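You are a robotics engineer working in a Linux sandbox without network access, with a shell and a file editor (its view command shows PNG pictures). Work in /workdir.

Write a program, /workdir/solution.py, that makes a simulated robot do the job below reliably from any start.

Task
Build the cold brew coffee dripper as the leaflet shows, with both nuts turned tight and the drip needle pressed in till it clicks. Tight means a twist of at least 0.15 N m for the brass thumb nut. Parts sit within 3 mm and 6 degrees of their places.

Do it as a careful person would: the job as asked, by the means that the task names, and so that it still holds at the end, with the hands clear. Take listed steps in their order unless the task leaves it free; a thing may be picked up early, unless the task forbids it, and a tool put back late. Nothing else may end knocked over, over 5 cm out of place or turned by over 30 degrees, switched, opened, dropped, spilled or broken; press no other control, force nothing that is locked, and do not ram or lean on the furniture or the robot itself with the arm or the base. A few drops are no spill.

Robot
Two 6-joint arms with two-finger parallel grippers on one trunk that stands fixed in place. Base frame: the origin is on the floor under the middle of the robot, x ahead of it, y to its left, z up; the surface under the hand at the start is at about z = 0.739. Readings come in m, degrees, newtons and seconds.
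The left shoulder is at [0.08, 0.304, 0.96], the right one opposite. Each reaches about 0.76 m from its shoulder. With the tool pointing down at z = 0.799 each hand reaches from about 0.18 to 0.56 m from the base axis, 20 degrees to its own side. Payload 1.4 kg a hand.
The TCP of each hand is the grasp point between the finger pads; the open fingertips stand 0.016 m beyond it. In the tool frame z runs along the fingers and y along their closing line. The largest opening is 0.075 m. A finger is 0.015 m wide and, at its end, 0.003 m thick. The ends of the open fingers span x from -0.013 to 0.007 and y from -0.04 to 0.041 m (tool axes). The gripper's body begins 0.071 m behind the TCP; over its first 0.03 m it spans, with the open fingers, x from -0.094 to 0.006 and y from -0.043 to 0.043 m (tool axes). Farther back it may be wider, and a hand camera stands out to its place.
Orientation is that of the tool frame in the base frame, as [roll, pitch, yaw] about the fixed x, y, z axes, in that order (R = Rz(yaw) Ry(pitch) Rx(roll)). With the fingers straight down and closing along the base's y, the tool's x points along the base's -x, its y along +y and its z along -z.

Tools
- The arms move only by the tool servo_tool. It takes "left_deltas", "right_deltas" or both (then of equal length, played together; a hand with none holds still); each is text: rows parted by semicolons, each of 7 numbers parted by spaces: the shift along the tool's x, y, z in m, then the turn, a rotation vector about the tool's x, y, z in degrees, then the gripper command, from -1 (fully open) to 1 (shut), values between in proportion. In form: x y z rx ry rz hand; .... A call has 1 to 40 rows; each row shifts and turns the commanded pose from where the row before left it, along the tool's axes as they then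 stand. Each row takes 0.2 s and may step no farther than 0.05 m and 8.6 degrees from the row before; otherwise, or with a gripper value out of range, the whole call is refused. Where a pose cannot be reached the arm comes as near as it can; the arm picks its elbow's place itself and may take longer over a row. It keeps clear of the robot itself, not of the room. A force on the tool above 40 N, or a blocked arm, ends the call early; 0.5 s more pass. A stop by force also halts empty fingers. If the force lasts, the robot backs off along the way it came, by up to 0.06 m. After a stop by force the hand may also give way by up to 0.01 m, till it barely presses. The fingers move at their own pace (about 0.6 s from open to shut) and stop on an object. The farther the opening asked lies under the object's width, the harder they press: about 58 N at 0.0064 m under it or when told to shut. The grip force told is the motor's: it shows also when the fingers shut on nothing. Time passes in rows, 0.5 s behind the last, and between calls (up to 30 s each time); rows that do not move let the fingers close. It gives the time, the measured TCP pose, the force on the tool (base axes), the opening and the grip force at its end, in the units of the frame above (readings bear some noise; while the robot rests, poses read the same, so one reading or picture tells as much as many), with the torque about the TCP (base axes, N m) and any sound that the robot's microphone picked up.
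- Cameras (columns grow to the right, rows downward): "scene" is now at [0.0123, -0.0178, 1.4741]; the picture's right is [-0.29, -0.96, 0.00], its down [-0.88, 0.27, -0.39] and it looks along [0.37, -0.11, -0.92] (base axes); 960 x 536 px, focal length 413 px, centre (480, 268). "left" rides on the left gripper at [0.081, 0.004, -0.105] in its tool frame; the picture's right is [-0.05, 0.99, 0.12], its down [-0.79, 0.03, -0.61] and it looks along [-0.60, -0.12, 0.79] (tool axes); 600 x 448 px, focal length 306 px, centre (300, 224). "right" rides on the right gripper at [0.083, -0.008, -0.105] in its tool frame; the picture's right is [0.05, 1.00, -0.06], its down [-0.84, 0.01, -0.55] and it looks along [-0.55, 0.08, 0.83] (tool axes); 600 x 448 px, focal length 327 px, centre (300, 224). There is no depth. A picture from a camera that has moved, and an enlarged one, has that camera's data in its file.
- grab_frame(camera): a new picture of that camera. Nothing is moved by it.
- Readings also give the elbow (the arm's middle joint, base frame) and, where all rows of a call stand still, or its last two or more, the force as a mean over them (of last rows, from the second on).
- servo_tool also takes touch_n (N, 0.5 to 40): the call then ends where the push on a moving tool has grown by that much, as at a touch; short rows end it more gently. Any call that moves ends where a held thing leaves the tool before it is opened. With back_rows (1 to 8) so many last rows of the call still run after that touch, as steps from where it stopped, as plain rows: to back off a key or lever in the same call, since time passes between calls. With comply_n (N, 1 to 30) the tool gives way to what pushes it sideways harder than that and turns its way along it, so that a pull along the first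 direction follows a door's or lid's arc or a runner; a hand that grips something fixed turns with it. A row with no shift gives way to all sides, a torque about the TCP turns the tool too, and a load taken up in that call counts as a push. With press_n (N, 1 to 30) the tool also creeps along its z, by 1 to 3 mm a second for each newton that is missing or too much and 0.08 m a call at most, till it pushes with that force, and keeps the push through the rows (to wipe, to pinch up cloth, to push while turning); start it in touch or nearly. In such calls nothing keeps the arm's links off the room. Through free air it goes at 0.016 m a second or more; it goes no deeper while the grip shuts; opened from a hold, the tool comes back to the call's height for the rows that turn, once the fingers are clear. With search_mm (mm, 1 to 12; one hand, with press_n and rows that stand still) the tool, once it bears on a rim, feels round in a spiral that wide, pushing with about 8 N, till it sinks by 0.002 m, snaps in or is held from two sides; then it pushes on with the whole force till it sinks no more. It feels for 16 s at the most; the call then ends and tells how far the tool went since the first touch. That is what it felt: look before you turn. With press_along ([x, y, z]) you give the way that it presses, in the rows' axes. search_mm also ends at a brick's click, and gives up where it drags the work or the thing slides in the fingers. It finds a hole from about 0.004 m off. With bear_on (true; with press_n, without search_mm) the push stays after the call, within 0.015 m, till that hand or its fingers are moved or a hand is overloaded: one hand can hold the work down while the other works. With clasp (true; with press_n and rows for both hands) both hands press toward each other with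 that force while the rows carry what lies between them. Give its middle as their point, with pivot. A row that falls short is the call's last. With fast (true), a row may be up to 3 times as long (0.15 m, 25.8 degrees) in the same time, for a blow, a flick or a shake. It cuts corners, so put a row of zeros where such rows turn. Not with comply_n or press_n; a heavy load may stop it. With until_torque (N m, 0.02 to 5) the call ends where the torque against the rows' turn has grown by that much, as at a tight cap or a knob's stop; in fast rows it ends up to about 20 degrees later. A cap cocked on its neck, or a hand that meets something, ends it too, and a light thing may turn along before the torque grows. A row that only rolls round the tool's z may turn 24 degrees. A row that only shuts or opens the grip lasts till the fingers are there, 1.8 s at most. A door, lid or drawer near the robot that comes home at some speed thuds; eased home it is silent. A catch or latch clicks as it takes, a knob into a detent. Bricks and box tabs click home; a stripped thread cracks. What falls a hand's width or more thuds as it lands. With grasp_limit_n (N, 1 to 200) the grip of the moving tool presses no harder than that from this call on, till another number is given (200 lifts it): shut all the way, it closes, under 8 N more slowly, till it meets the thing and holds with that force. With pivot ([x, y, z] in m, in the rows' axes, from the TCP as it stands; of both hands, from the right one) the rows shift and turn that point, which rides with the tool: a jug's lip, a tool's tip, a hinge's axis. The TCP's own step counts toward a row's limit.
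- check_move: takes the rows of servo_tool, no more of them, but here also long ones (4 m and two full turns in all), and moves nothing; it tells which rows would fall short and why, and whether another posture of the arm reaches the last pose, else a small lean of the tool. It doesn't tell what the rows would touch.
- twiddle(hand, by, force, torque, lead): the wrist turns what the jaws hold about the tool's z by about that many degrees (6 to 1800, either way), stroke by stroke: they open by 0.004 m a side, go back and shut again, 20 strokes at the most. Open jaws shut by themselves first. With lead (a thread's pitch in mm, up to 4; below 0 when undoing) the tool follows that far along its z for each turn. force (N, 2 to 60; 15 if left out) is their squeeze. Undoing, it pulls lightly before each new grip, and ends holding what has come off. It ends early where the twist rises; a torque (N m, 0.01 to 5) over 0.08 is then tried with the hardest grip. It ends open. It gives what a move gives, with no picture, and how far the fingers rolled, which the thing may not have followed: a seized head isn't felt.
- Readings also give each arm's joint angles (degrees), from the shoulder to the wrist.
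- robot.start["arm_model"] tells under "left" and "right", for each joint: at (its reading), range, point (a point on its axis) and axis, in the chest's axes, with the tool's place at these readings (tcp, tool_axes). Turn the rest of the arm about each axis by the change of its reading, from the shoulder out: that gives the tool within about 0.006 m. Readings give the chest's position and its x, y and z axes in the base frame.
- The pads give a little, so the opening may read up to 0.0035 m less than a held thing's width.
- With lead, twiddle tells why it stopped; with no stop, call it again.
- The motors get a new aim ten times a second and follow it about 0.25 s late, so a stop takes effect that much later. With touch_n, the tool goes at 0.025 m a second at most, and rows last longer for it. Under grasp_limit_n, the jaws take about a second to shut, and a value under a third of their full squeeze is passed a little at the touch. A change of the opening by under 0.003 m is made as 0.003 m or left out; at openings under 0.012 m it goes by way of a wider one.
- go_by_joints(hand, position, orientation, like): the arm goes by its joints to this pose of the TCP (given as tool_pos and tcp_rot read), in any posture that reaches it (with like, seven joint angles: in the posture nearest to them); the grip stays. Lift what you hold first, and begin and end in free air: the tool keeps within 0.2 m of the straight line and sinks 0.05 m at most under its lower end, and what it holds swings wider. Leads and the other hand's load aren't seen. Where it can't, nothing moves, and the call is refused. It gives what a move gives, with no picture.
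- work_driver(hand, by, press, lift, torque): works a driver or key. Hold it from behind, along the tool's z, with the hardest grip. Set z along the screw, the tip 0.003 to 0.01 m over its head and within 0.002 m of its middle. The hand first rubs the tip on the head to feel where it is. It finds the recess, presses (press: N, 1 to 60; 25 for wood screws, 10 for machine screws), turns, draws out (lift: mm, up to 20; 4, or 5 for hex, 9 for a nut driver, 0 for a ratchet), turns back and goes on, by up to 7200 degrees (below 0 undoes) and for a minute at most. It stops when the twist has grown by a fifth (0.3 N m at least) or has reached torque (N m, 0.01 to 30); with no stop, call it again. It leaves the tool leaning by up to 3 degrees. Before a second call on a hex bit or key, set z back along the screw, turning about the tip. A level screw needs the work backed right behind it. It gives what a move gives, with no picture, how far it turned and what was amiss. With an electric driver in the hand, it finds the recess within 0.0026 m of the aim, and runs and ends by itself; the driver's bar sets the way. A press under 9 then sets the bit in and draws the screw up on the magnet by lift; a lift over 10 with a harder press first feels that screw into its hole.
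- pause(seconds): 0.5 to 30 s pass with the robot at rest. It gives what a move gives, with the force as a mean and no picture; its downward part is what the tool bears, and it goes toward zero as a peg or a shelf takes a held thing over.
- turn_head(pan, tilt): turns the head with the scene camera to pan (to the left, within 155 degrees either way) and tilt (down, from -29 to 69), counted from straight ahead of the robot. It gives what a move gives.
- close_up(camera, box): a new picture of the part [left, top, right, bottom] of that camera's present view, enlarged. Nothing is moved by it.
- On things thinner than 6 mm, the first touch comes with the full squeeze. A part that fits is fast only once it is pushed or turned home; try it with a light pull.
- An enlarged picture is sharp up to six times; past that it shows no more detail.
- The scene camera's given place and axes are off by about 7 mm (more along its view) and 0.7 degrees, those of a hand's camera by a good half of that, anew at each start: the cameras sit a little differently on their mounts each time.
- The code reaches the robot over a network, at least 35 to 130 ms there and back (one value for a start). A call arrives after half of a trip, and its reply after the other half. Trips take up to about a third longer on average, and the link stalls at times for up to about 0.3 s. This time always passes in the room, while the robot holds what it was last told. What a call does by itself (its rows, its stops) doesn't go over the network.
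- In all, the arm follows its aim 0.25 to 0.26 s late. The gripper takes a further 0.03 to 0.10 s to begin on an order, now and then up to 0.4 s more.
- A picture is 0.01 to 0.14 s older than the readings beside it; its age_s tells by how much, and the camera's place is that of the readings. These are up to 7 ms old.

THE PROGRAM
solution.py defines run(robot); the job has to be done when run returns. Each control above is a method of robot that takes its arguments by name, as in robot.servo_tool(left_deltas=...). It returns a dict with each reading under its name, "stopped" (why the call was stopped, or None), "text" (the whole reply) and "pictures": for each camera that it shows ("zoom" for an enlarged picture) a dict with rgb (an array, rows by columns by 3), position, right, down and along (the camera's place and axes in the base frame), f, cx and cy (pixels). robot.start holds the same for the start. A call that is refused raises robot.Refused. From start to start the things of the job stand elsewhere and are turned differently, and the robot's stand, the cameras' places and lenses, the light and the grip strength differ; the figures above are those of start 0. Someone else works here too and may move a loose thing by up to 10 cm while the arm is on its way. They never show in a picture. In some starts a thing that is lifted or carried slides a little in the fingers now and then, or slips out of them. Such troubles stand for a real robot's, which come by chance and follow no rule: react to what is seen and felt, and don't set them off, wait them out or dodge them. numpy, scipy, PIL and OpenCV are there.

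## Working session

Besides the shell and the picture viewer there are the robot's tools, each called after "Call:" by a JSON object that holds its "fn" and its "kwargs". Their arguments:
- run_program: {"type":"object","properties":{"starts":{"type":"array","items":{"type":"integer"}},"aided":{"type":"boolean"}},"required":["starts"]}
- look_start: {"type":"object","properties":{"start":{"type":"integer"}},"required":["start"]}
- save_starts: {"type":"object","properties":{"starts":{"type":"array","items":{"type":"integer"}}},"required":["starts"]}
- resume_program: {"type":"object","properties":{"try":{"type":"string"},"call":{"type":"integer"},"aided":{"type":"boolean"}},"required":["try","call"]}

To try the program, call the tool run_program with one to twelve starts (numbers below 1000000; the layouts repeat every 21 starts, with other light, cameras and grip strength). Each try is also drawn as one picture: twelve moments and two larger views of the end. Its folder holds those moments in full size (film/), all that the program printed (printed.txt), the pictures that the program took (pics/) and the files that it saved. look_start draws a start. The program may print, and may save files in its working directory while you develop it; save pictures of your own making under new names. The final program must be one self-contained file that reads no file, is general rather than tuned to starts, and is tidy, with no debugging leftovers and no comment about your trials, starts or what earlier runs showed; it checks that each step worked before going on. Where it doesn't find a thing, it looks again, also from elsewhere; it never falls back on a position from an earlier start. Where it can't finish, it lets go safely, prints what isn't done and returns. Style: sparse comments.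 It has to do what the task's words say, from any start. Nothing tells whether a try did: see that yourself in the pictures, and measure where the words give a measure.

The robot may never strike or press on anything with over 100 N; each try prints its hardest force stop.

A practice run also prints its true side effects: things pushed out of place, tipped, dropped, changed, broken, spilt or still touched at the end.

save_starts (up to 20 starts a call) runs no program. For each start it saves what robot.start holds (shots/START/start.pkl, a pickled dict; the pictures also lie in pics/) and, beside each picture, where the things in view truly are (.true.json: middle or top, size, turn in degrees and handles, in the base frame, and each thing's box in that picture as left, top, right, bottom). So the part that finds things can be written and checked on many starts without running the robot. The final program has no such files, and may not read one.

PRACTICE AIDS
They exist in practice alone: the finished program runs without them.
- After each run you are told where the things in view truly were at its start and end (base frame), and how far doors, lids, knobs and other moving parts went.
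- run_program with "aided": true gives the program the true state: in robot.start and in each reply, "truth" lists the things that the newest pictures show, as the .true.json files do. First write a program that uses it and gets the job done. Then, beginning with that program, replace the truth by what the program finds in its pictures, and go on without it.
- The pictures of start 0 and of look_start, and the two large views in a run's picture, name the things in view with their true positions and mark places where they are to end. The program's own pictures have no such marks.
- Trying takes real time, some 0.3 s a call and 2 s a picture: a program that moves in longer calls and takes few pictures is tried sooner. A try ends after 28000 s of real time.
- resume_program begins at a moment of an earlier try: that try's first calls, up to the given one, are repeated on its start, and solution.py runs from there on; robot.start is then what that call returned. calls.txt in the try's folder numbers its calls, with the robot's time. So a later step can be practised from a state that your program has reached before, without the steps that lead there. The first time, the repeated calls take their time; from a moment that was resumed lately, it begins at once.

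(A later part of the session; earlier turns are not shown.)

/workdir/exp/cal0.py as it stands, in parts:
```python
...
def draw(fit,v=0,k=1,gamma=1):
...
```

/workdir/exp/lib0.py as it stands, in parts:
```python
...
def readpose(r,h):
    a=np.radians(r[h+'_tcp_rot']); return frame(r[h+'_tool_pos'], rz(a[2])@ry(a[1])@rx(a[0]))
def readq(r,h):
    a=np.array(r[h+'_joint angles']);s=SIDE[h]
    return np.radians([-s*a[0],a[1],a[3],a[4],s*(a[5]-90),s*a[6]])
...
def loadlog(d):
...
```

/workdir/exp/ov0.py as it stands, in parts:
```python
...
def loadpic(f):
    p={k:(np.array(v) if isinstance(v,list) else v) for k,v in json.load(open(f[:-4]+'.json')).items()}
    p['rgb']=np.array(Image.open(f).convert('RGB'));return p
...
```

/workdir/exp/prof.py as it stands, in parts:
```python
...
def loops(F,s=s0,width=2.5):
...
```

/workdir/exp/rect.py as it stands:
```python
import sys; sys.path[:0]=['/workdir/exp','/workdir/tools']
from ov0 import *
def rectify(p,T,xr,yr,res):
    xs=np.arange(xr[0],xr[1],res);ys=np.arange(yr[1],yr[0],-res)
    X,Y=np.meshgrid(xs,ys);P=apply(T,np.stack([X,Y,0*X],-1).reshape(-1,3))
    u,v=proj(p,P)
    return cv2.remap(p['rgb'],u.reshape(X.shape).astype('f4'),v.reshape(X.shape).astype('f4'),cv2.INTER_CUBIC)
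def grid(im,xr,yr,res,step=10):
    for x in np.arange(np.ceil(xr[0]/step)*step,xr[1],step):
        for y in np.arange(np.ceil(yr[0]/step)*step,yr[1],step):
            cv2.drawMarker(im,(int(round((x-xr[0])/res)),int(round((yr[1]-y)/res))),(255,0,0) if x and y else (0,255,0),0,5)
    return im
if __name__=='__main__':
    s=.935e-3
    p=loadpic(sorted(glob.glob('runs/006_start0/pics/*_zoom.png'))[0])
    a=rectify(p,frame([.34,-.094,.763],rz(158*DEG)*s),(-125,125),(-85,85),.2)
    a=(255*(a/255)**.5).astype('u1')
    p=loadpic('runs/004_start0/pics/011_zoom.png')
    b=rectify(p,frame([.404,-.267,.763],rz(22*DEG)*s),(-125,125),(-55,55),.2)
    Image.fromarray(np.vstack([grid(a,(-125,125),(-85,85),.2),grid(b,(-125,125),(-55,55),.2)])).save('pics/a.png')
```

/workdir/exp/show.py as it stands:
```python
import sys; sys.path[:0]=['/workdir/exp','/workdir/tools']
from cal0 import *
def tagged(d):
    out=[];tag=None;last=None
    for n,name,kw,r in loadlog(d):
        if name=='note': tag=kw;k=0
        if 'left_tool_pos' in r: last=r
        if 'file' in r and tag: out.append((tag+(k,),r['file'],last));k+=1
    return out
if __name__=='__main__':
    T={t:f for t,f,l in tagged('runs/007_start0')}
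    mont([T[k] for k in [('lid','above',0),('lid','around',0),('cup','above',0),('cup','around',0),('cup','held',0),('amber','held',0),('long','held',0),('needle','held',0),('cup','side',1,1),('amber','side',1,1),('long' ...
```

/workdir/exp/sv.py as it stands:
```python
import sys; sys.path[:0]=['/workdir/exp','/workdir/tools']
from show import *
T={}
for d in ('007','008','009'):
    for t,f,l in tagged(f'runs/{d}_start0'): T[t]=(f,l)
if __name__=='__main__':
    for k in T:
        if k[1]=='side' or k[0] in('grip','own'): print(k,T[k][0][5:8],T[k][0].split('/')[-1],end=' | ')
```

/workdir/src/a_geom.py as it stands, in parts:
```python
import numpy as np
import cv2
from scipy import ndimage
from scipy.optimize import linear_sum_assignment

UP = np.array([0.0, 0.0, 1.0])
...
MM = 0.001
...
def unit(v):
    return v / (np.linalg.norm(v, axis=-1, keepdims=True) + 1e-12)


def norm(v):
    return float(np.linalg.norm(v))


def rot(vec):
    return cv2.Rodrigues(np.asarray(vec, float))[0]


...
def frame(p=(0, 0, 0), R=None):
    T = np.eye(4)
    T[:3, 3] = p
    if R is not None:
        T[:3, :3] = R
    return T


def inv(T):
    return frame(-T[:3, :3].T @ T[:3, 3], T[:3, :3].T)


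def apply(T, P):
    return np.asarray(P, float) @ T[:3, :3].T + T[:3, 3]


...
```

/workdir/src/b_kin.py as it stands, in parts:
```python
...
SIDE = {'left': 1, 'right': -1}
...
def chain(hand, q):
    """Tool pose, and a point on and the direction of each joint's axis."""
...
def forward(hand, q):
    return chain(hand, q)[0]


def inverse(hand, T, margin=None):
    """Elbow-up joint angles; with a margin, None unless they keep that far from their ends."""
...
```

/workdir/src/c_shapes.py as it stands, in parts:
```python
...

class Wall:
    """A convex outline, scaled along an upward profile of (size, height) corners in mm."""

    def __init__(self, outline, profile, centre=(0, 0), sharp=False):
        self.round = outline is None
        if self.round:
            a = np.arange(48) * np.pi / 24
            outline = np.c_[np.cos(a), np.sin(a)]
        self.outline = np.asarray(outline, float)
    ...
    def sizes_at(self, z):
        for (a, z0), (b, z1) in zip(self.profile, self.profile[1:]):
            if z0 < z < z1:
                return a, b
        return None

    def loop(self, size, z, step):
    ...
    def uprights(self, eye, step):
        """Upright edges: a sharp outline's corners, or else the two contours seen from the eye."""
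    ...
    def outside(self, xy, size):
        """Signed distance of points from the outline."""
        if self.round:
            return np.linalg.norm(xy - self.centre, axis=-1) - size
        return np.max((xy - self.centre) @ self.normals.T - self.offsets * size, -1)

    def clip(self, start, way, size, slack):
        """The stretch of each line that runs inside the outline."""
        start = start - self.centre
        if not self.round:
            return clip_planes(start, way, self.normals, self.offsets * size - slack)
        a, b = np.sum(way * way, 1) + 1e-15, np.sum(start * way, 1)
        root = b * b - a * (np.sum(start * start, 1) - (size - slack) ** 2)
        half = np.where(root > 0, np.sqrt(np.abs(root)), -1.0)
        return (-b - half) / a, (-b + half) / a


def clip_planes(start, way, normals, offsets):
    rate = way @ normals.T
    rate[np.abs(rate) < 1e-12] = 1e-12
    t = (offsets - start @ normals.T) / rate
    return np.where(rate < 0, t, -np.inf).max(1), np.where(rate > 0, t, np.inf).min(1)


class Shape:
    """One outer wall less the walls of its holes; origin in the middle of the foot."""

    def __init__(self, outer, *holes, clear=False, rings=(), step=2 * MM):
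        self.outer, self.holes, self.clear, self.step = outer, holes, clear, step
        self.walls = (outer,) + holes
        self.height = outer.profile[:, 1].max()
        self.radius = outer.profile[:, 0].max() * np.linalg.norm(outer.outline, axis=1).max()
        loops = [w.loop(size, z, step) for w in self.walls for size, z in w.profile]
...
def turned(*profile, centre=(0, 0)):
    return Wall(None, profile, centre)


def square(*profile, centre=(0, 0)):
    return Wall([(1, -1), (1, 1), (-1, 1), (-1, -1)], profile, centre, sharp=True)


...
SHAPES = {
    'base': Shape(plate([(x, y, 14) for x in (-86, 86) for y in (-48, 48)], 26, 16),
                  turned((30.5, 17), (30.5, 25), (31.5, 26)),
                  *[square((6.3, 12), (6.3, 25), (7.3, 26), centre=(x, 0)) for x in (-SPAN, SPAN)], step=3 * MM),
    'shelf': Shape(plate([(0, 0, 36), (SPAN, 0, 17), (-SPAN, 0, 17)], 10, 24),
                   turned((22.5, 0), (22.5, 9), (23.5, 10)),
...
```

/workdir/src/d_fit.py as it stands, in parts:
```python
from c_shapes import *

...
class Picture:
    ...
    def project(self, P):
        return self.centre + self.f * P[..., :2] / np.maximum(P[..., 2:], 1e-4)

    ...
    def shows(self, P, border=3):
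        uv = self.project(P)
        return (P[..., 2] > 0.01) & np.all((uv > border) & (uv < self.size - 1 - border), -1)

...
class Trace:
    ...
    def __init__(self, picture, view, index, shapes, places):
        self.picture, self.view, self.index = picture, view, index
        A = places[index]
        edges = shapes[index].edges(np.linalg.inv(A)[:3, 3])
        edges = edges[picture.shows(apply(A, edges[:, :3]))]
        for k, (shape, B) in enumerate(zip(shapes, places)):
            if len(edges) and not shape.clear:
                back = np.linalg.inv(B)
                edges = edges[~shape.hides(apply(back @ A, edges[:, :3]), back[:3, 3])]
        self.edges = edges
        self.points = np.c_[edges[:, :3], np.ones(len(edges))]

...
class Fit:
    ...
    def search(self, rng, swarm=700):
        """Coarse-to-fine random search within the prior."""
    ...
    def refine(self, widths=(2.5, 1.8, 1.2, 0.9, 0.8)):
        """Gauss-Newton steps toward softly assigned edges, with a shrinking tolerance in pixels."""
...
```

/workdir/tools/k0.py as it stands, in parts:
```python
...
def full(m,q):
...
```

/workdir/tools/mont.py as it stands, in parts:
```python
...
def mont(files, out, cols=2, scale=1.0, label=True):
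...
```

View /workdir/pics/a.png

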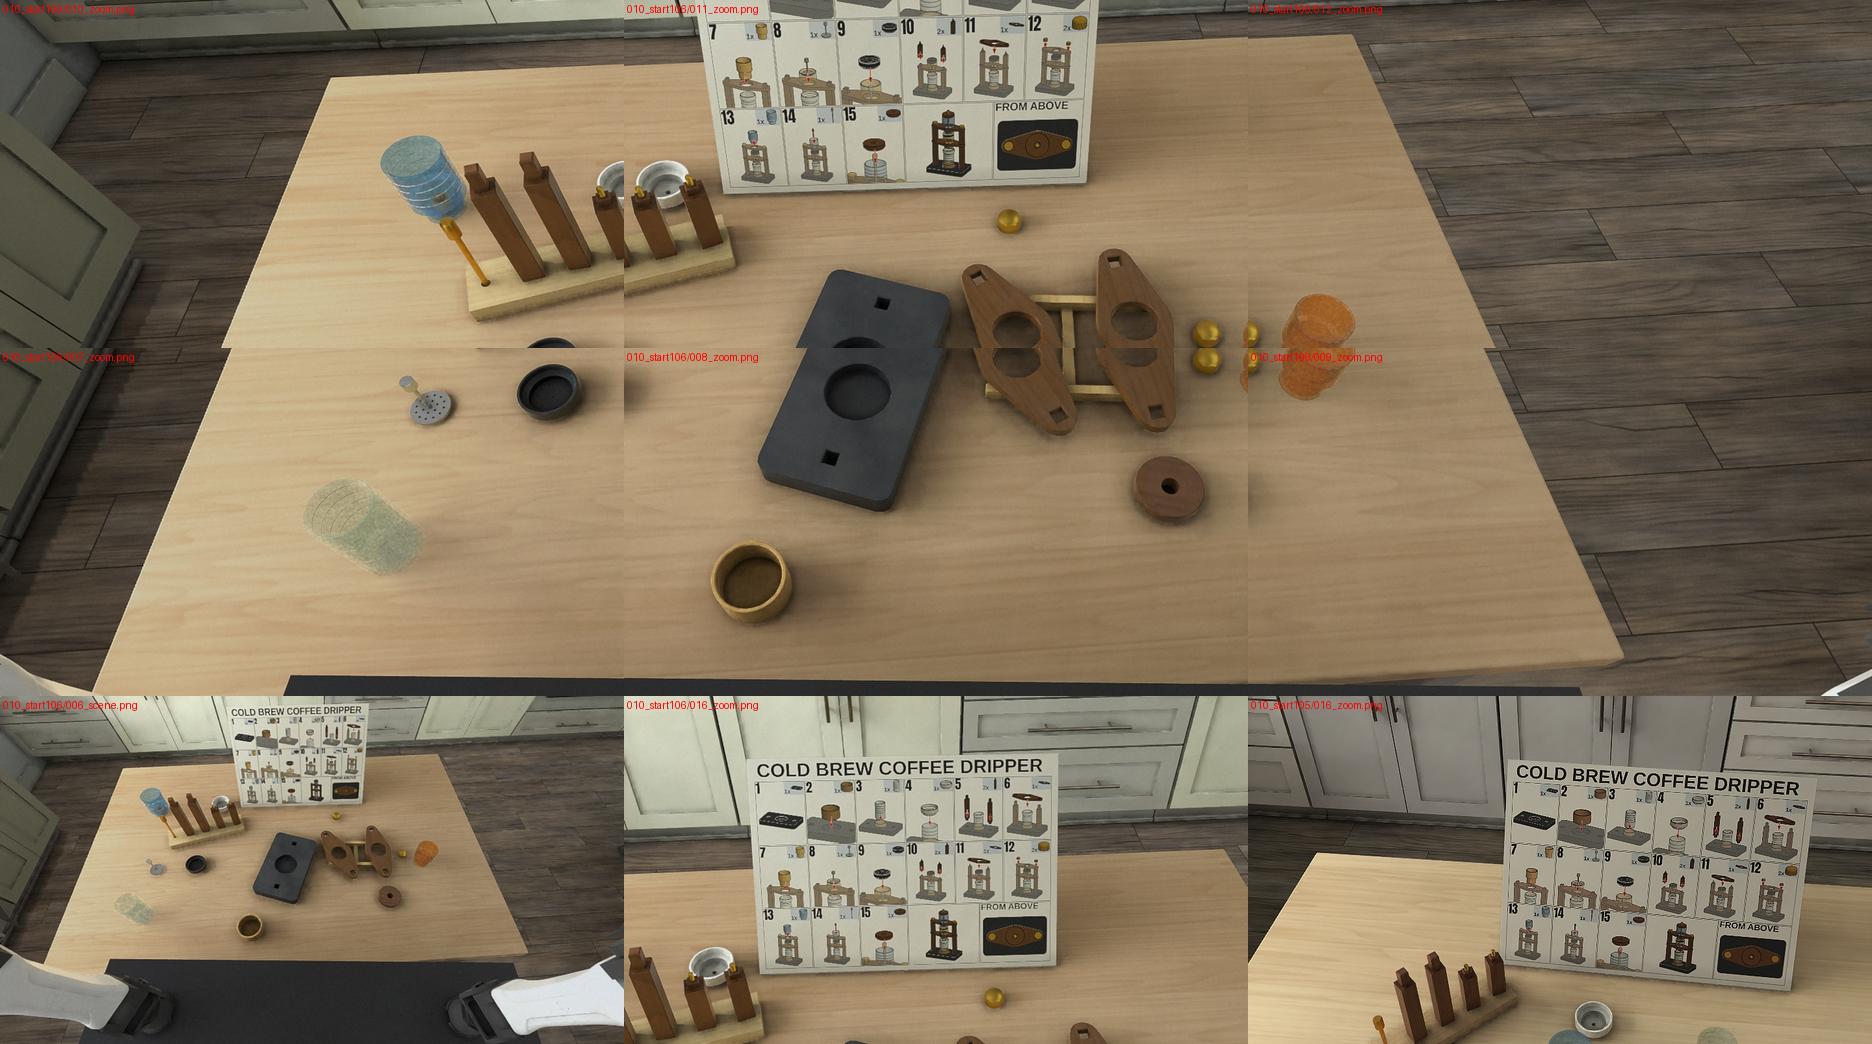

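```bash
cd /workdir && cat > exp/prof2.py <<'E'
from prof import *
from rect import rectify,grid
L=pickle.load(open('tools/layouts.pkl','rb'))
K={'dripper base':'base','long post':'long','short post':'short','dripper shelf':'shelf','cork cup':'cup','coffee beaker':'beaker','beaker funnel':'funnel','amber grounds glass':'amber','steel filter':'filter','shower dish':'dish','blue water flask':'flask','flask lid':'lid','brass thumb nut':'nut','drip needle':'needle'}
SHAPES['funnel']=Shape(turned((20.4, 0), (22.4, 2), (22.4, 8), (28, 8), (28, 23)), turned((3,0),(3,3),(19,3),(19, 11), (25, 15), (25, 23)))
SHAPES['dish']=Shape(turned((22, 0), (23.4, 1.5), (23.4, 6), (28, 6), (28, 18)), turned((20,3),(20,9),(25.5, 9), (25.5, 18)))
SHAPES['short']=Shape(square((11, 0), (11, 70), (6, 70), (6, 77),(5,78), (2.5, 78), (2.5, 90)))
if __name__=='__main__':
  ims=[]
  pics=[Picture(loadpic(f)) for f in [f'runs/004_start0/pics/{k:03d}_zoom.png' for k in range(9,17)]+['runs/010_start106/pics/007_zoom.png']]
  for t in L[0][:]+[t for t in L[1] if 'dish' in t['name']]:
    k=K[t['name']];s=.935 if t in L[0] else 1.08
    if k in('shelf','long','beaker','amber','lid'): continue
    W=frame([*t['centre'][:2],t['foot_top_z'][0]],rz(t['yaw']*DEG))
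    pic=min(pics[:8],key=lambda p:norm(p.project(apply(inv(p.told),t['centre']))-p.size/2)) if s<1 else pics[8]
    if not pic.shows(apply(inv(pic.told),t['centre'])): continue
    sig=np.array([.01,.01,0,0,0,2*DEG])
    f=Fit([(pic,[SHAPES[k]],[0])],lambda x:[[inv(pic.told)@W@tw(x*sig)@Sc(s)]],6).search(rng).refine()
    print(k,t['foot_top_z']);loops([f])
    c=f.traces[0].uv.mean(0).astype(int)*3;im=draw(f,0,3,.6);c=np.maximum(c,280)
    ims.append(im[c[1]-280:c[1]+280,c[0]-280:c[0]+280])
    if k=='short':
        d=loadpic('runs/004_start0/pics/009_zoom.png');W2=W@tw(f.x*sig);off=W2[:3,3]-W[:3,3]
  a=np.arctan2(.091-.194,.647-.568)
  r=rectify(d,frame(np.array([.594,.16,.757])+off,rz(a)*.935e-3),(-140,140),(-45,45),.25);r=grid(r,(-140,140),(-45,45),.25)
  d=loadpic('runs/004_start0/pics/011_zoom.png')
  r2=rectify(d,frame(np.array([.41,-.33,.754])+off,rz(-84*DEG)*.935e-3),(-140,140),(-60,60),.25);r2=grid(r2,(-140,140),(-60,60),.25)
  Image.fromarray(np.vstack([r,r2])).save('pics/b.png')
  mont(ims,'pics/a.png',5,.65)
E
python exp/prof2.py; grep -h -o "shelf rest[^;]*\|post rack[^;]*" -r runs/00[789]*/*.txt | head; python - <<'E'
import sys; sys.path[:0]=['/workdir/exp']
from lib0 import *
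import glob
seen={}
for d in glob.glob('runs/00[6789]_start0'):
    for n,name,kw,r in loadlog(d):
        for t in r.get('truth',[]): seen.setdefault(t['name'],t)
for k,t in seen.items():
    if any(w in k for w in('rack','rest','leaf','needle','long','shelf')): print(t)
E
```

```text
base [0.739, 0.763]
  (30.5,17.0)-0.2+0.2 w0.45  (30.5,25.0)+0.2-0.4 w0.91  (31.5,26.0)-0.1+0.3 w0.81  (106.0,up)-0.3-0.0 w0.85  (109.8,up)+0.4+0.0 w0.89
short [0.756, 0.841]
  (11.0,0.0)-0.2-0.1 w0.92  (11.0,70.0)+0.0-0.4 w0.90  (6.0,70.0)+0.1-0.4 w0.82  (6.0,77.0)+0.1+0.0 w0.93  (5.0,78.0)-0.2+0.5 w0.83  (2.5,78.0)+0.2+0.7 w0.90  (2.5,90.0)-0.5-0.5 w0.61  (11.0,up)-0.0-0.0 w0.99  (6.0,up)+0.1+0.0 w0.91  (2.5,up)-0.1+0.0 w0.87
short [0.756, 0.841]
  (11.0,0.0)-0.1+0.0 w0.96  (11.0,70.0)+0.1-0.5 w0.88  (6.0,70.0)+0.0-0.5 w0.81  (6.0,77.0)+0.1+0.0 w0.92  (5.0,78.0)-0.1+0.5 w0.83  (2.5,78.0)+0.1+0.6 w0.90  (2.5,90.0)-0.4-0.7 w0.58  (11.0,up)+0.0-0.0 w0.99  (6.0,up)+0.0-0.0 w0.92  (2.5,up)-0.1+0.0 w0.89
cup [0.739, 0.769]
  (30.0,1.0)-0.1-0.3 w0.90  (30.0,32.0)-0.1-0.3 w0.91  (26.5,4.0)+0.2+0.4 w0.72  (26.5,30.5)+0.2+0.4 w0.96  (28.0,32.0)-0.3-0.0 w0.82  (30.0,up)-0.1+0.0 w0.90
funnel [0.739, 0.76]
  (28.0,8.0)+0.0+0.2 w0.98  (28.0,23.0)+0.1-0.5 w0.92  (3.0,0.0)+0.6+0.2 w0.47  (3.0,3.0)-0.3+0.1 w0.96  (19.0,3.0)+0.3+0.3 w0.70  (19.0,11.0)+0.2+0.2 w0.93  (25.0,15.0)-0.1-0.0 w0.63  (25.0,23.0)+0.5-0.1 w0.75  (28.0,up)-0.0-0.0 w0.98
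filter [0.739, 0.785]
  (18.0,1.0)-0.0-0.3 w0.82  (18.0,4.0)+0.3-0.1 w0.91  (2.0,4.0)-0.0+0.2 w0.94  (6.0,39.0)+0.0+0.0 w0.84  (6.0,48.0)+0.0+0.5 w0.89  (4.0,50.0)+0.6+0.6 w0.23  (2.0,up)-0.0-0.0 w0.93  (6.0,up)-0.0+0.0 w0.89
flask [0.739, 0.811]
  (20.0,0.0)+0.3-0.6 w0.58  (22.0,2.0)+0.0-0.1 w0.67  (22.0,22.0)-0.0-0.1 w0.67  (30.0,22.0)+0.2+0.6 w0.78  (30.0,77.0)-0.0-0.7 w0.83  (19.0,3.0)-0.2+0.4 w0.61  (19.0,25.0)+0.0+0.3 w0.83  (27.0,28.0)-0.1+0.5 w0.79  (27.0,77.0)+0.5-0.7 w0.65  (30.0,35.5)+0.3+0.2 w0.78  (30.0,46.0)+0.0+0.2 w0.80  (30.0,56.5)+0.0-0.3 w0.77  (30.0,67.0)+0.2-0.3 w0.79  (22.0,up)+0.1-0.0 w0.66  (30.0,up)+0.2-0.0 w0.94  (19.0,up)+0.0+0.0 w0.73  (27.0,up)+0.1+0.0 w0.89
nut [0.739, 0.754]
  (12.5,0.0)-0.5-0.2 w0.90  (12.5,12.0)-0.5-0.2 w0.70  (9.0,16.0)+0.0-0.2 w0.61  (12.5,up)-0.3-0.0 w0.90
dish [0.739, 0.758]
  (28.0,6.0)-0.0+0.0 w0.78  (28.0,18.0)-0.1-0.3 w0.95  (20.0,3.0)+0.3-0.4 w0.92  (20.0,9.0)+0.3-0.2 w0.93  (25.5,9.0)+0.4+1.4 w0.67  (25.5,18.0)+0.2+1.1 w0.82  (28.0,up)-0.2-0.0 w0.95
{'name': 'long post', 'centre': [0.594, 0.16, 0.817], 'size': [0.021, 0.021, 0.145], 'yaw': 37.0, 'tilt': 0, 'foot_top_z': [0.744, 0.889]}
{'name': 'dripper shelf', 'centre': [0.404, -0.267, 0.759], 'size': [0.166, 0.067, 0.009], 'yaw': 22.0, 'tilt': 0, 'foot_top_z': [0.754, 0.763]}
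```

View /workdir/pics/a.png

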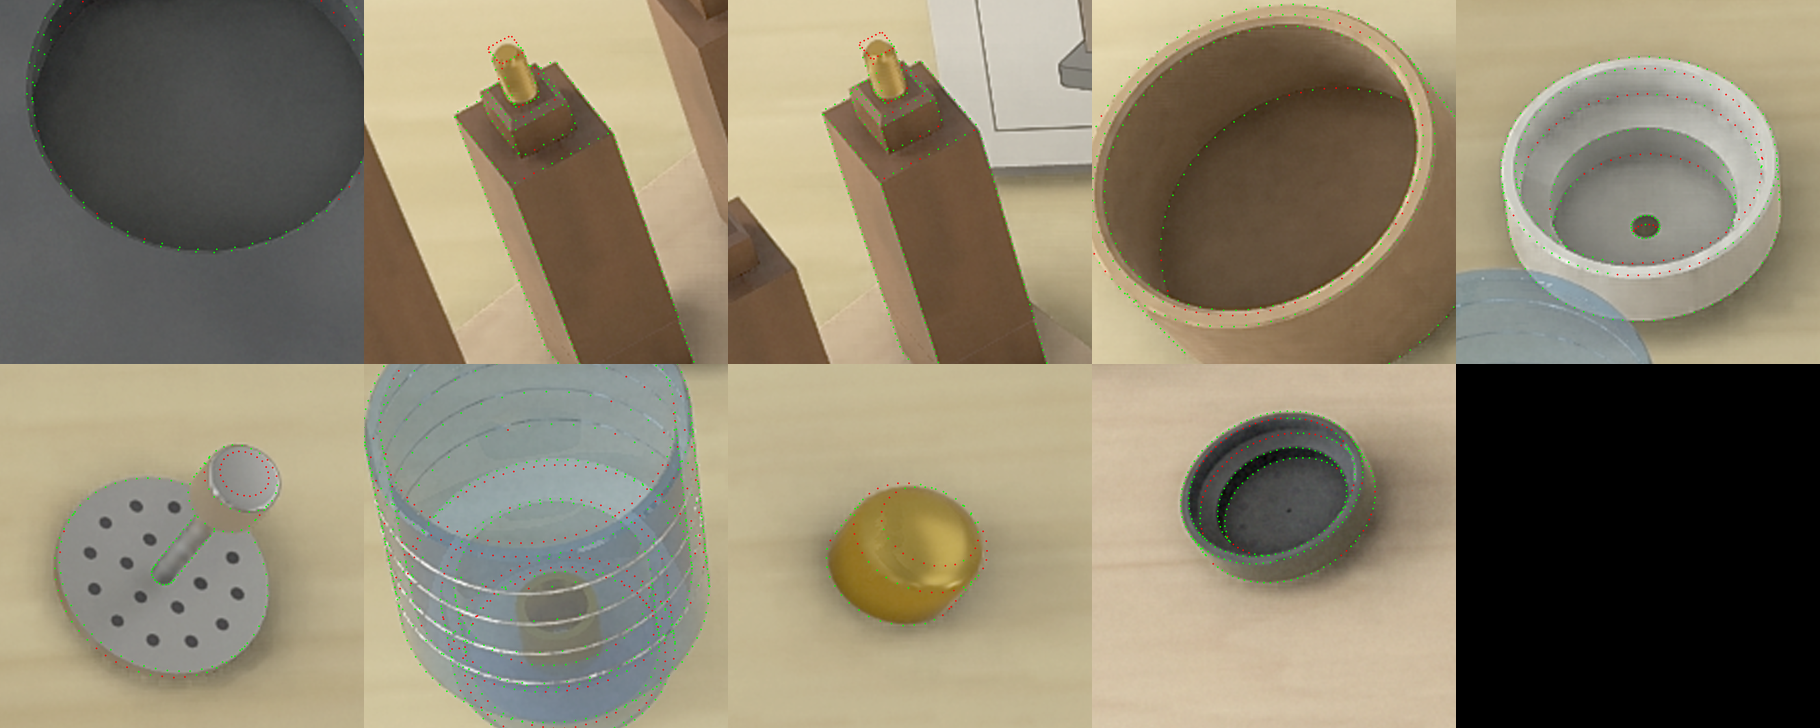

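View /workdir/pics/b.png

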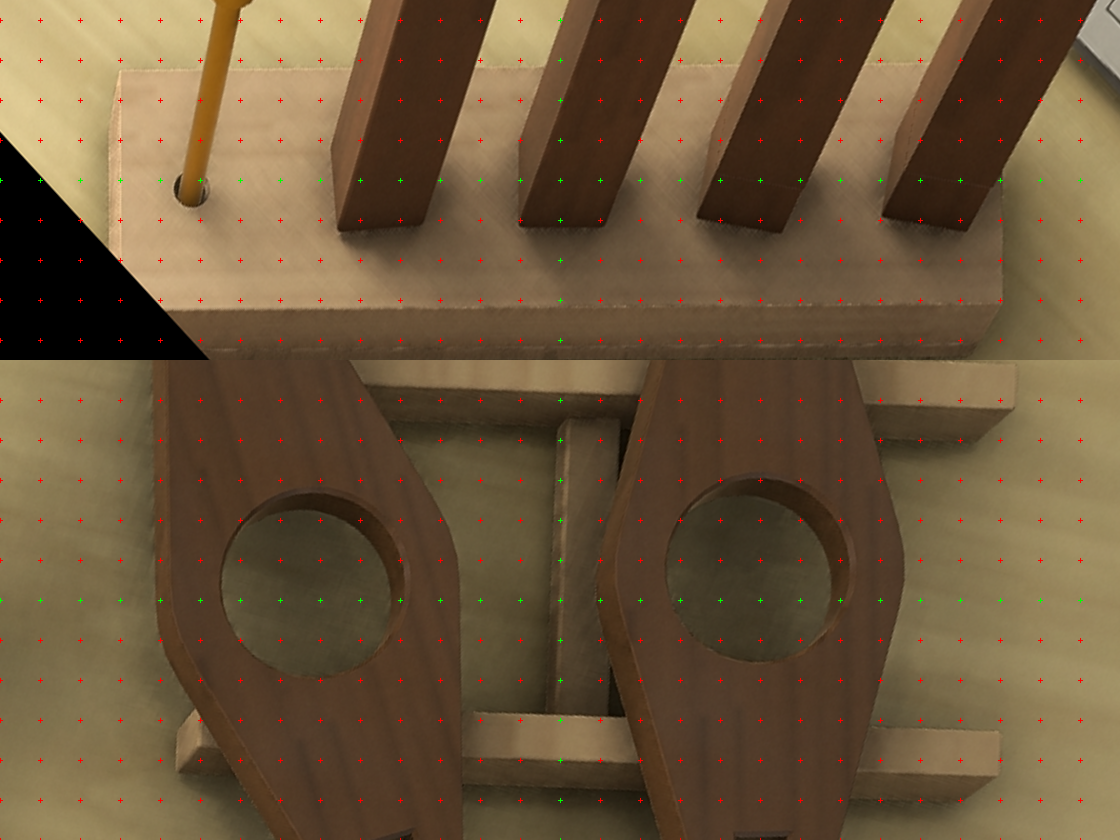

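```bash
cd /workdir && cp src/c_shapes.py exp/c_shapes_old.py && python - <<'E'
s=open('src/c_shapes.py').read()
head=s[:s.index('class Shape:')]
s=head+'''class Piece:
    """One outer wall less the walls of its holes."""

    def __init__(self, outer, *holes, clear=False, rings=(), step=2 * MM):
        self.outer, self.clear, self.step = outer, clear, step
        self.walls = (outer,) + holes
        loops = [w.loop(size, z, step) for w in self.walls for size, z in w.profile]
        loops += [outer.loop(outer.profile[-1, 0], z * MM, 2 * step) for z in rings]
        self.loops = np.vstack(loops)
        self.corners = np.vstack([np.c_[outer.outline * size + outer.centre, np.full(len(outer.outline), z)]
                                  for size, z in outer.profile])
        levels = np.unique(np.concatenate([w.profile[:, 1] for w in self.walls]))
        self.slabs = []
        for z0, z1 in zip(levels, levels[1:]):
            z = (z0 + z1) / 2
            self.slabs.append((z0, z1, outer.sizes_at(z), [(h, h.sizes_at(z)) for h in holes if h.sizes_at(z)]))

    def edges(self, eye):
        return np.vstack([self.loops] + [e for w in self.walls for e in w.uprights(eye, self.step)])

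    def hides(self, P, eye):
        hidden = np.zeros(len(P), bool)
        way = eye - P
        way[np.abs(way[:, 2]) < 1e-9, 2] = 1e-9
        for z0, z1, sizes, holes in () if self.clear else self.slabs:
            ta, tb = (z0 + SLACK - P[:, 2]) / way[:, 2], (z1 - SLACK - P[:, 2]) / way[:, 2]
            t0, t1 = self.outer.clip(P[:, :2], way[:, :2], min(sizes))
            t0 = np.maximum(np.maximum(t0, np.minimum(ta, tb)), 0)
            t1 = np.minimum(np.minimum(t1, np.maximum(ta, tb)), 1)
            k = np.flatnonzero((t1 > t0) & ~hidden)
            for hole, widths in holes:
                if len(k):
                    ends = [hole.outside(P[k, :2] + t[k, None] * way[k, :2], max(widths)) for t in (t0, t1)]
                    k = k[np.maximum(*ends) > SLACK]
            hidden[k] = True
        return hidden

    def distance(self, P):
        nearest = np.full(len(P), np.inf)
        for z0, z1, sizes, holes in self.slabs:
            aside = self.outer.outside(P[:, :2], max(sizes))
            for hole, widths in holes:
                aside = np.maximum(aside, -hole.outside(P[:, :2], min(widths)))
            above = np.maximum(z0 - P[:, 2], P[:, 2] - z1)
            nearest = np.minimum(nearest, np.where((aside > 0) & (above > 0), np.hypot(aside, above), np.maximum(aside, above)))
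        return nearest


class Solid:
    """The convex hull of corners in mm, with those of its edges that show well."""

    def __init__(self, corners, lines=()):
        self.corners = np.array(corners, float) * MM
        planes = np.unique(ConvexHull(self.corners).equations.round(7), axis=0)
        self.normals, self.offsets = planes[:, :3], -planes[:, 3]
        rows = [np.zeros((0, 6))]
        for a, b, count in lines:
            a, b, t = np.multiply(a, MM), np.multiply(b, MM), (np.arange(count)[:, None] + 0.5) / count
            rows.append(np.c_[a + t * (b - a), np.tile(unit(b - a), (count, 1))])
        self.lines = np.vstack(rows)

    def edges(self, eye):
        return self.lines

    def hides(self, P, eye):
        t0, t1 = clip_planes(P, eye - P, self.normals, self.offsets - SLACK)
        return np.minimum(t1, 1) > np.maximum(t0, 0)

    def distance(self, P):
        return np.max(P @ self.normals.T - self.offsets, 1)


class Balls:
    def __init__(self, balls):
        self.centres, self.radii = balls[:, :3], balls[:, 3]
        self.corners = np.vstack([self.centres + np.outer(self.radii, 1.8 * d) for d in np.r_[np.eye(3), -np.eye(3)]])

    def hides(self, P, eye):
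        way, to = P - eye, self.centres - eye
        length = np.linalg.norm(way, axis=1, keepdims=True)
        along = way @ to.T / length
        return np.any((np.sum(to * to, 1) - along ** 2 < self.radii ** 2) & (along > 0) & (along < length), 1)

    def distance(self, P):
        return np.min(np.linalg.norm(P[:, None] - self.centres, axis=2) - self.radii, 1)


class Shape:
    """A union of pieces, with its origin in the middle of its foot."""

    def __init__(self, *pieces):
        self.pieces = pieces
        self.corners = np.vstack([p.corners for p in pieces])
        self.low, self.high = self.corners.min(0), self.corners.max(0)
        self.height = self.high[2]
        self.radius = np.linalg.norm(self.corners[:, :2], axis=1).max()
        self.middle = (self.low + self.high) / 2
        self.reach = np.linalg.norm(self.corners - self.middle, axis=1).max()

    def edges(self, eye):
        """Rows of point and direction along every edge."""
        return np.vstack([p.edges(eye) for p in self.pieces])

    def hides(self, P, eye):
        way, to = unit(P - eye), self.middle - eye
        near = np.flatnonzero(to @ to - (way @ to) ** 2 < self.reach ** 2)
        hidden = np.zeros(len(P), bool)
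        for piece in self.pieces if len(near) else ():
            hidden[near] |= piece.hides(P[near], eye)
        return hidden

    def distance(self, P):
        return np.min([p.distance(P) for p in self.pieces], 0)

    @cached_property
    def skin(self):
        """Points spread over the surface."""
        counts = np.ceil((self.high - self.low) / (1.5 * MM)).astype(int) + 1
        axes = [np.linspace(a, b, n) for a, b, n in zip(self.low, self.high, counts)]
        P = np.stack(np.meshgrid(*axes), -1).reshape(-1, 3)
        P = P[np.random.default_rng(0).permutation(len(P))[:30000]]
        inner = np.all([self.distance(P + d * 1.6 * MM) < 1e-6 for d in np.r_[np.eye(3), -np.eye(3)]], 0)
        P = np.vstack([self.corners, P[(self.distance(P) < 1e-6) & ~inner]])
        return P[np.unique(np.round(P / (10 * MM)), axis=0, return_index=True)[1]]


def turned(*profile):
    return Wall(None, profile)


def square(*profile, x=0):
    return Wall([(1, -1), (1, 1), (-1, 1), (-1, -1)], profile, (x, 0), sharp=True)


def block(length, width, height, y=0):
    outline = np.array([(1, -1), (1, 1), (-1, 1), (-1, -1)]) * (length / 2, width / 2)
    return Piece(Wall(outline, [(1, 0), (1, height)], (0, y), sharp=True), step=4 * MM)


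def plate(discs, height, facets):
    a = np.arange(facets) * 2 * np.pi / facets
    points = np.vstack([np.c_[x + r * np.cos(a), y + r * np.sin(a)] for x, y, r in discs])
    return Wall(points[ConvexHull(points).vertices], [(1, 0), (1, height)])


SPAN = 72
SHAPES = {
    'base': Shape(Piece(plate([(x, y, 14) for x in (-86, 86) for y in (-48, 48)], 26, 16),
                        turned((30.5, 17), (30.5, 25), (31.5, 26)),
                        *[square((6.3, 12), (6.3, 25), (7.3, 26), x=x) for x in (-SPAN, SPAN)], step=3 * MM)),
    'shelf': Shape(Piece(plate([(0, 0, 36), (SPAN, 0, 17), (-SPAN, 0, 17)], 10, 24),
                         turned((22.5, 0), (22.5, 9), (23.5, 10)),
                         *[square((6.4, 0), (6.4, 9), (7.4, 10), x=x) for x in (-SPAN, SPAN)], step=3 * MM)),
    'cup': Shape(Piece(turned((29, 0), (30, 1), (30, 31.8)), turned((26.6, 4), (26.6, 31), (27.6, 31.8)))),
    'beaker': Shape(Piece(turned((24.2, 0), (26, 2), (26, 84.7)), turned((23, 4), (23, 84.7)),
                          clear=True, rings=(35, 47, 59, 71))),
    'funnel': Shape(Piece(turned((20.4, 0), (22.4, 2), (22.4, 8), (28, 8), (28, 22.7)),
                          turned((2.7, 0), (2.7, 3), (19.2, 3), (19.2, 11), (25, 15), (25.3, 22.7)))),
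    'long': Shape(Piece(square((5, 0), (6, 1), (6, 13), (11, 13), (11, 133), (6, 133), (6, 154), (5, 155)), step=3 * MM)),
    'amber': Shape(Piece(turned((20.2, 0), (22, 2), (22, 28), (27, 28), (27, 62.7)),
                         turned((18.8, 4), (18.8, 31), (24, 34), (24, 62.7)), clear=True)),
    'filter': Shape(Piece(turned((17, 0), (18, 1), (18, 4), (2, 4), (2, 37), (6, 39), (6, 49), (5, 50)))),
    'dish': Shape(Piece(turned((22, 0), (23.4, 1.5), (23.4, 6), (28, 6), (28, 17.7)),
                        turned((20.3, 2.6), (20.3, 9), (25.6, 12), (25.6, 17.7)))),
    'short': Shape(Piece(square((11, 0), (11, 70), (6, 70), (6, 77.5), (5, 78.7))),
                   Piece(turned((3, 78.7), (3, 89), (2, 90)))),
    'nut': Shape(Piece(turned((12.2, 0), (12.2, 11), (9, 15.3)), step=1.5 * MM)),
    'flask': Shape(Piece(turned((20.2, 0), (22, 2), (22, 22), (30, 22), (30, 76.6)),
                         turned((19, 3), (19, 25), (27, 28), (27, 76.6)), clear=True, rings=(35.7, 46, 56.5, 67)),
                   Piece(turned((7.8, 3), (7.8, 16)), turned((3, 3), (3, 12), (6, 16)))),
    'needle': Shape(Piece(turned((1, 0), (2.5, 2.5), (2.5, 80), (6.3, 80), (6.3, 98), (4.4, 100)))),
    'lid': Shape(Piece(turned((24.8, 0), (26.4, 1.6), (26.4, 6), (30, 6), (30, 15), (29, 16)),
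                       turned((9.2, 0), (7.7, 1.4), (7.7, 16)))),
    'rack': Shape(block(220, 60, 18)),
    'rest': Shape(block(204, 12, 16, -45), block(204, 12, 16, 45), block(12, 78, 6)),
}
'''
s=s.replace("def clip(self, start, way, size, slack):","def clip(self, start, way, size):").replace("size - slack","size - SLACK").replace("class Wall:","SLACK = 0.05 * MM\n\n\nclass Wall:")
open('src/c_shapes.py','w').write(s)
s=open('src/a_geom.py').read()
s=s.replace('''import numpy as np
import cv2
from scipy import ndimage
from scipy.optimize import linear_sum_assignment
''','''from functools import cached_property, lru_cache

import cv2
import numpy as np
from scipy.spatial import ConvexHull
''')
s+='''

def twist(v):
    return frame(v[:3], rot(v[3:6]))


def scaled(s):
    return np.diag([s, s, s, 1.0])
'''
open('src/a_geom.py','w').write(s)
s=open('src/d_fit.py').read()
s=s.replace("if len(edges) and not shape.clear:","if len(edges):").replace("from c_shapes","from c_body")
open('src/d_fit.py','w').write(s)
E
cat > src/c_body.py <<'E'
from c_shapes import *


# ---------------------------------------------------------------- the robot's own body

OPEN = 0.075
FINGER_FRONT = 5.3
# Sections of a finger in mm: z, x of its back edge, y of its inner and of its outer face.
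FINGER = np.array([(16, -7, 0, 2.2), (2, -18.8, 0, 5.2), (-10, -29.5, 0.3, 8), (-21.6, -40, 1, 12),
                   (-39.7, -60, 2.2, 18.5), (-54, -96, 3.2, 24), (-64, -96, 3.5, 24)])


def finger_shape(side):
    def section(z, back, inner, outer):
        return [(x, side * y, z) for x in (FINGER_FRONT + 0.7, back - 0.7) for y in (inner - 0.3, outer + 0.7)]
    return Shape(*[Solid(section(*FINGER[a]) + section(*FINGER[b])) for a, b in ((0, 2), (2, 4), (4, 5), (5, 6))])


FINGERS = {side: finger_shape(side) for side in (-1, 1)}
CARRIAGE = Shape(Solid([(x, y, z) for x in (-94, 6) for y in (-62, 62) for z in (-92, -63)]))


@lru_cache(None)
def hand_balls(gap_mm):
    """Centres and radii of balls that fill the gripper, in the tool frame."""
    balls = []
    for z in (15, 11, 6, 0, -7, -15, -24, -34, -44, -55):
        back, inner, outer = (np.interp(-z, -FINGER[:, 0], FINGER[:, k]) for k in (1, 2, 3))
        r = (outer - inner) / 2
        for x in np.linspace(FINGER_FRONT - r, back + r, 2 + int((FINGER_FRONT - back - 2 * r) / max(6, 1.3 * r))):
            balls += [(x, side * (gap_mm / 2 + inner + r), z, r) for side in (-1, 1)]
    balls += [(x, y, -78, 16) for x in (-80, -56, -32, -8) for y in (-36, -12, 12, 36)]
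    balls += [(-44, 0, z, 31) for z in (-110, -140, -170, -195)] + [(-70, 0, -102, 22)]
    return np.array(balls) * MM


def camera_balls(mount):
    """Balls that fill a hand camera and its stalk, in the tool frame."""
    housing = mount[:3, 3] - 0.016 * mount[:3, 2]
    stalk = np.linspace((-0.012, 0, -0.127), housing, 10)[:-1]
    return np.vstack([np.c_[stalk, np.full(len(stalk), 0.008)], np.r_[housing, 0.02]])


def link_balls(points, axes):
    """Balls that fill the wrist, the forearm and the upper arm."""
    lift, elbow, bend, wrist = points[1:5]
    centres = np.vstack([wrist + 0.06 * axes[4], (bend + wrist) / 2 + 0.04 * axes[4],
                         np.linspace(bend, elbow, 7), np.linspace(elbow, lift, 6)[1:]])
    return np.c_[centres, np.r_[0.038, 0.04, np.full(12, 0.046)]]


def moved_balls(T, balls):
    return np.c_[apply(T, balls[:, :3]), balls[:, 3]]
E
cat > exp/t.py <<'E'
from sv import *
OFF={'left':np.radians([2.31,1.05,.26,2.23,-3.05,-1.43]),'right':np.radians([.02,-1.08,2.17,-2.96,.64,3.43])}
def tr(h,T): return forward(h,inverse(h,T)+OFF[h])
st=pickle.load(open('shots/0/start.pkl','rb'))
M={h:inv(readpose(st,h))@Picture(st['pictures'][h]).told for h in SIDE}
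def ov(pic,C,l,hs):
    im=(255*(pic.rgb/255)**.6).astype('u1').copy()
    for h in hs:
        W,P,A=chain(h,readq(l,h)+OFF[h])
        B=np.vstack([moved_balls(W,np.vstack([hand_balls(round(l[h+'_finger_gap']*1000))[-5:],camera_balls(M[h])])),link_balls(P,A)])
        X=apply(inv(C),B[:,:3])
        for x,r in zip(X,B[:,3]):
            if x[2]>.05: cv2.circle(im,tuple(pic.project(x).astype(int).tolist()),int(pic.f*r/x[2]),(0,255,0),1)
    return im
ims=[]
for k,h in ((('lid','side',1,1),'left'),(('dish','side',1,1),'right'),(('funnel','side',1,1),'right'),(('nut','side',1,1),'right')):
    f,l=T[k];o='left' if h=='right' else 'right';pic=Picture(loadpic(f));Po=readpose(l,o)
    ims.append(ov(pic,tr(o,Po)@inv(Po)@pic.told,l,[h]))
pic=Picture(st['pictures']['scene']);a=ov(pic,pic.told,st,SIDE);ims+=[a[:448,360:],a[88:,:600]]
mont(ims,'pics/a.png',3);print(len(hand_balls(75)),{k:len(s.skin) for k,s in SHAPES.items()})
E
python exp/t.py
```

```text
131 {'base': 872, 'shelf': 204, 'cup': 141, 'beaker': 177, 'funnel': 81, 'long': 139, 'amber': 181, 'filter': 34, 'dish': 81, 'short': 75, 'nut': 27, 'flask': 274, 'needle': 19, 'lid': 124, 'rack': 378, 'rest': 292}
```

View /workdir/pics/a.png

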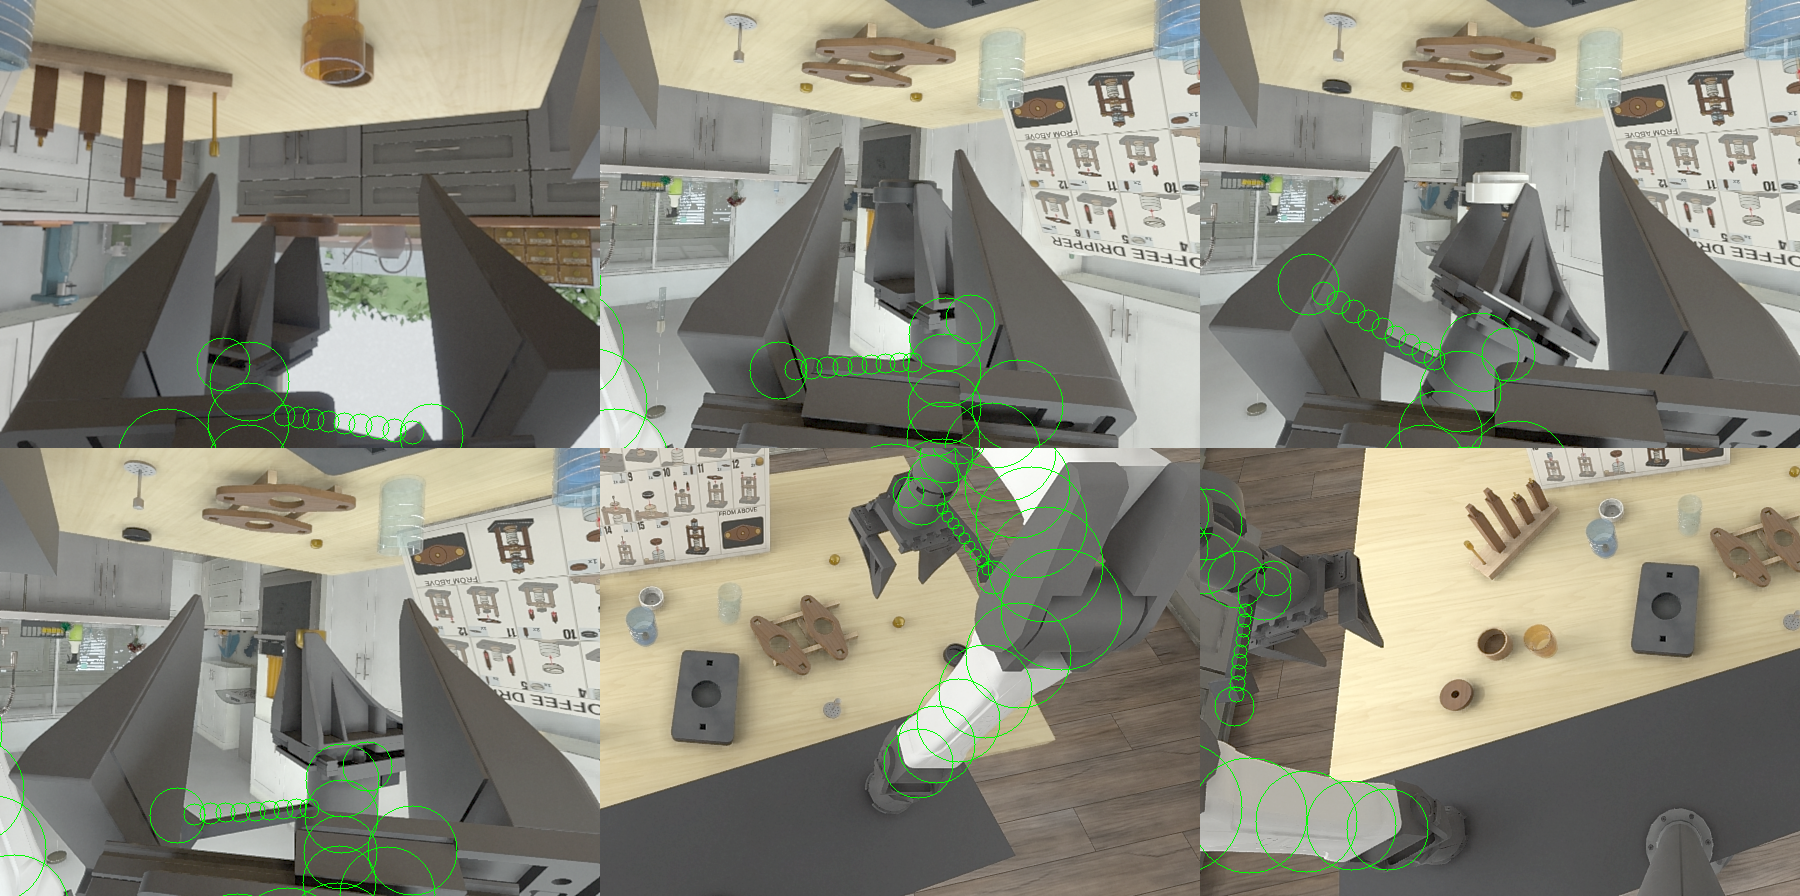

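```bash
cd /workdir && sed -i 's/housing = mount\[:3, 3\] - 0.016/housing = mount[:3, 3] - 0.028/' src/c_body.py && cat > exp/fing.py <<'E'
from sv import *
D=[]
for st in range(21):
    s=pickle.load(open(f'shots/{st}/start.pkl','rb'))
    for h in SIDE:
        p=Picture(s['pictures'][h]);D.append((p,inv(readpose(s,h))@p.told,s[h+'_finger_gap']))
LINES=[((5.3,0,14),(5.3,.3,-10),8),((5.3,.3,-10),(5.3,3.2,-54),12),((5.3,2.2,15),(5.3,8,-10),10),((5.3,8,-10),(5.3,24,-54),12),((-7,0,16),(-40,1,-21.6),12),((5.3,0,16),(-7,0,16),4),((5.3,4,-64),(5.3,24,-64),5)]
if __name__=='__main__':
  ims=[]
  for p,M,g in D[2:6]:
    im=cv2.resize((255*(p.rgb/255)**.7).astype('u1'),None,fx=3,fy=3,interpolation=cv2.INTER_CUBIC)
    for side in(-1,1):
        for a,b,n in LINES:
            P=np.linspace(a,b,n)*MM;P[:,1]=side*(P[:,1]+g/2)
            for u in (p.project(apply(inv(M),P))+.5)*3: cv2.circle(im,tuple(u.astype(int).tolist()),2,(255,0,0),-1)
    ims.append(im[500:])
  mont(ims[:2],'pics/a.png',1,.9)
E
python exp/fing.py
```

```text
(no output)
```

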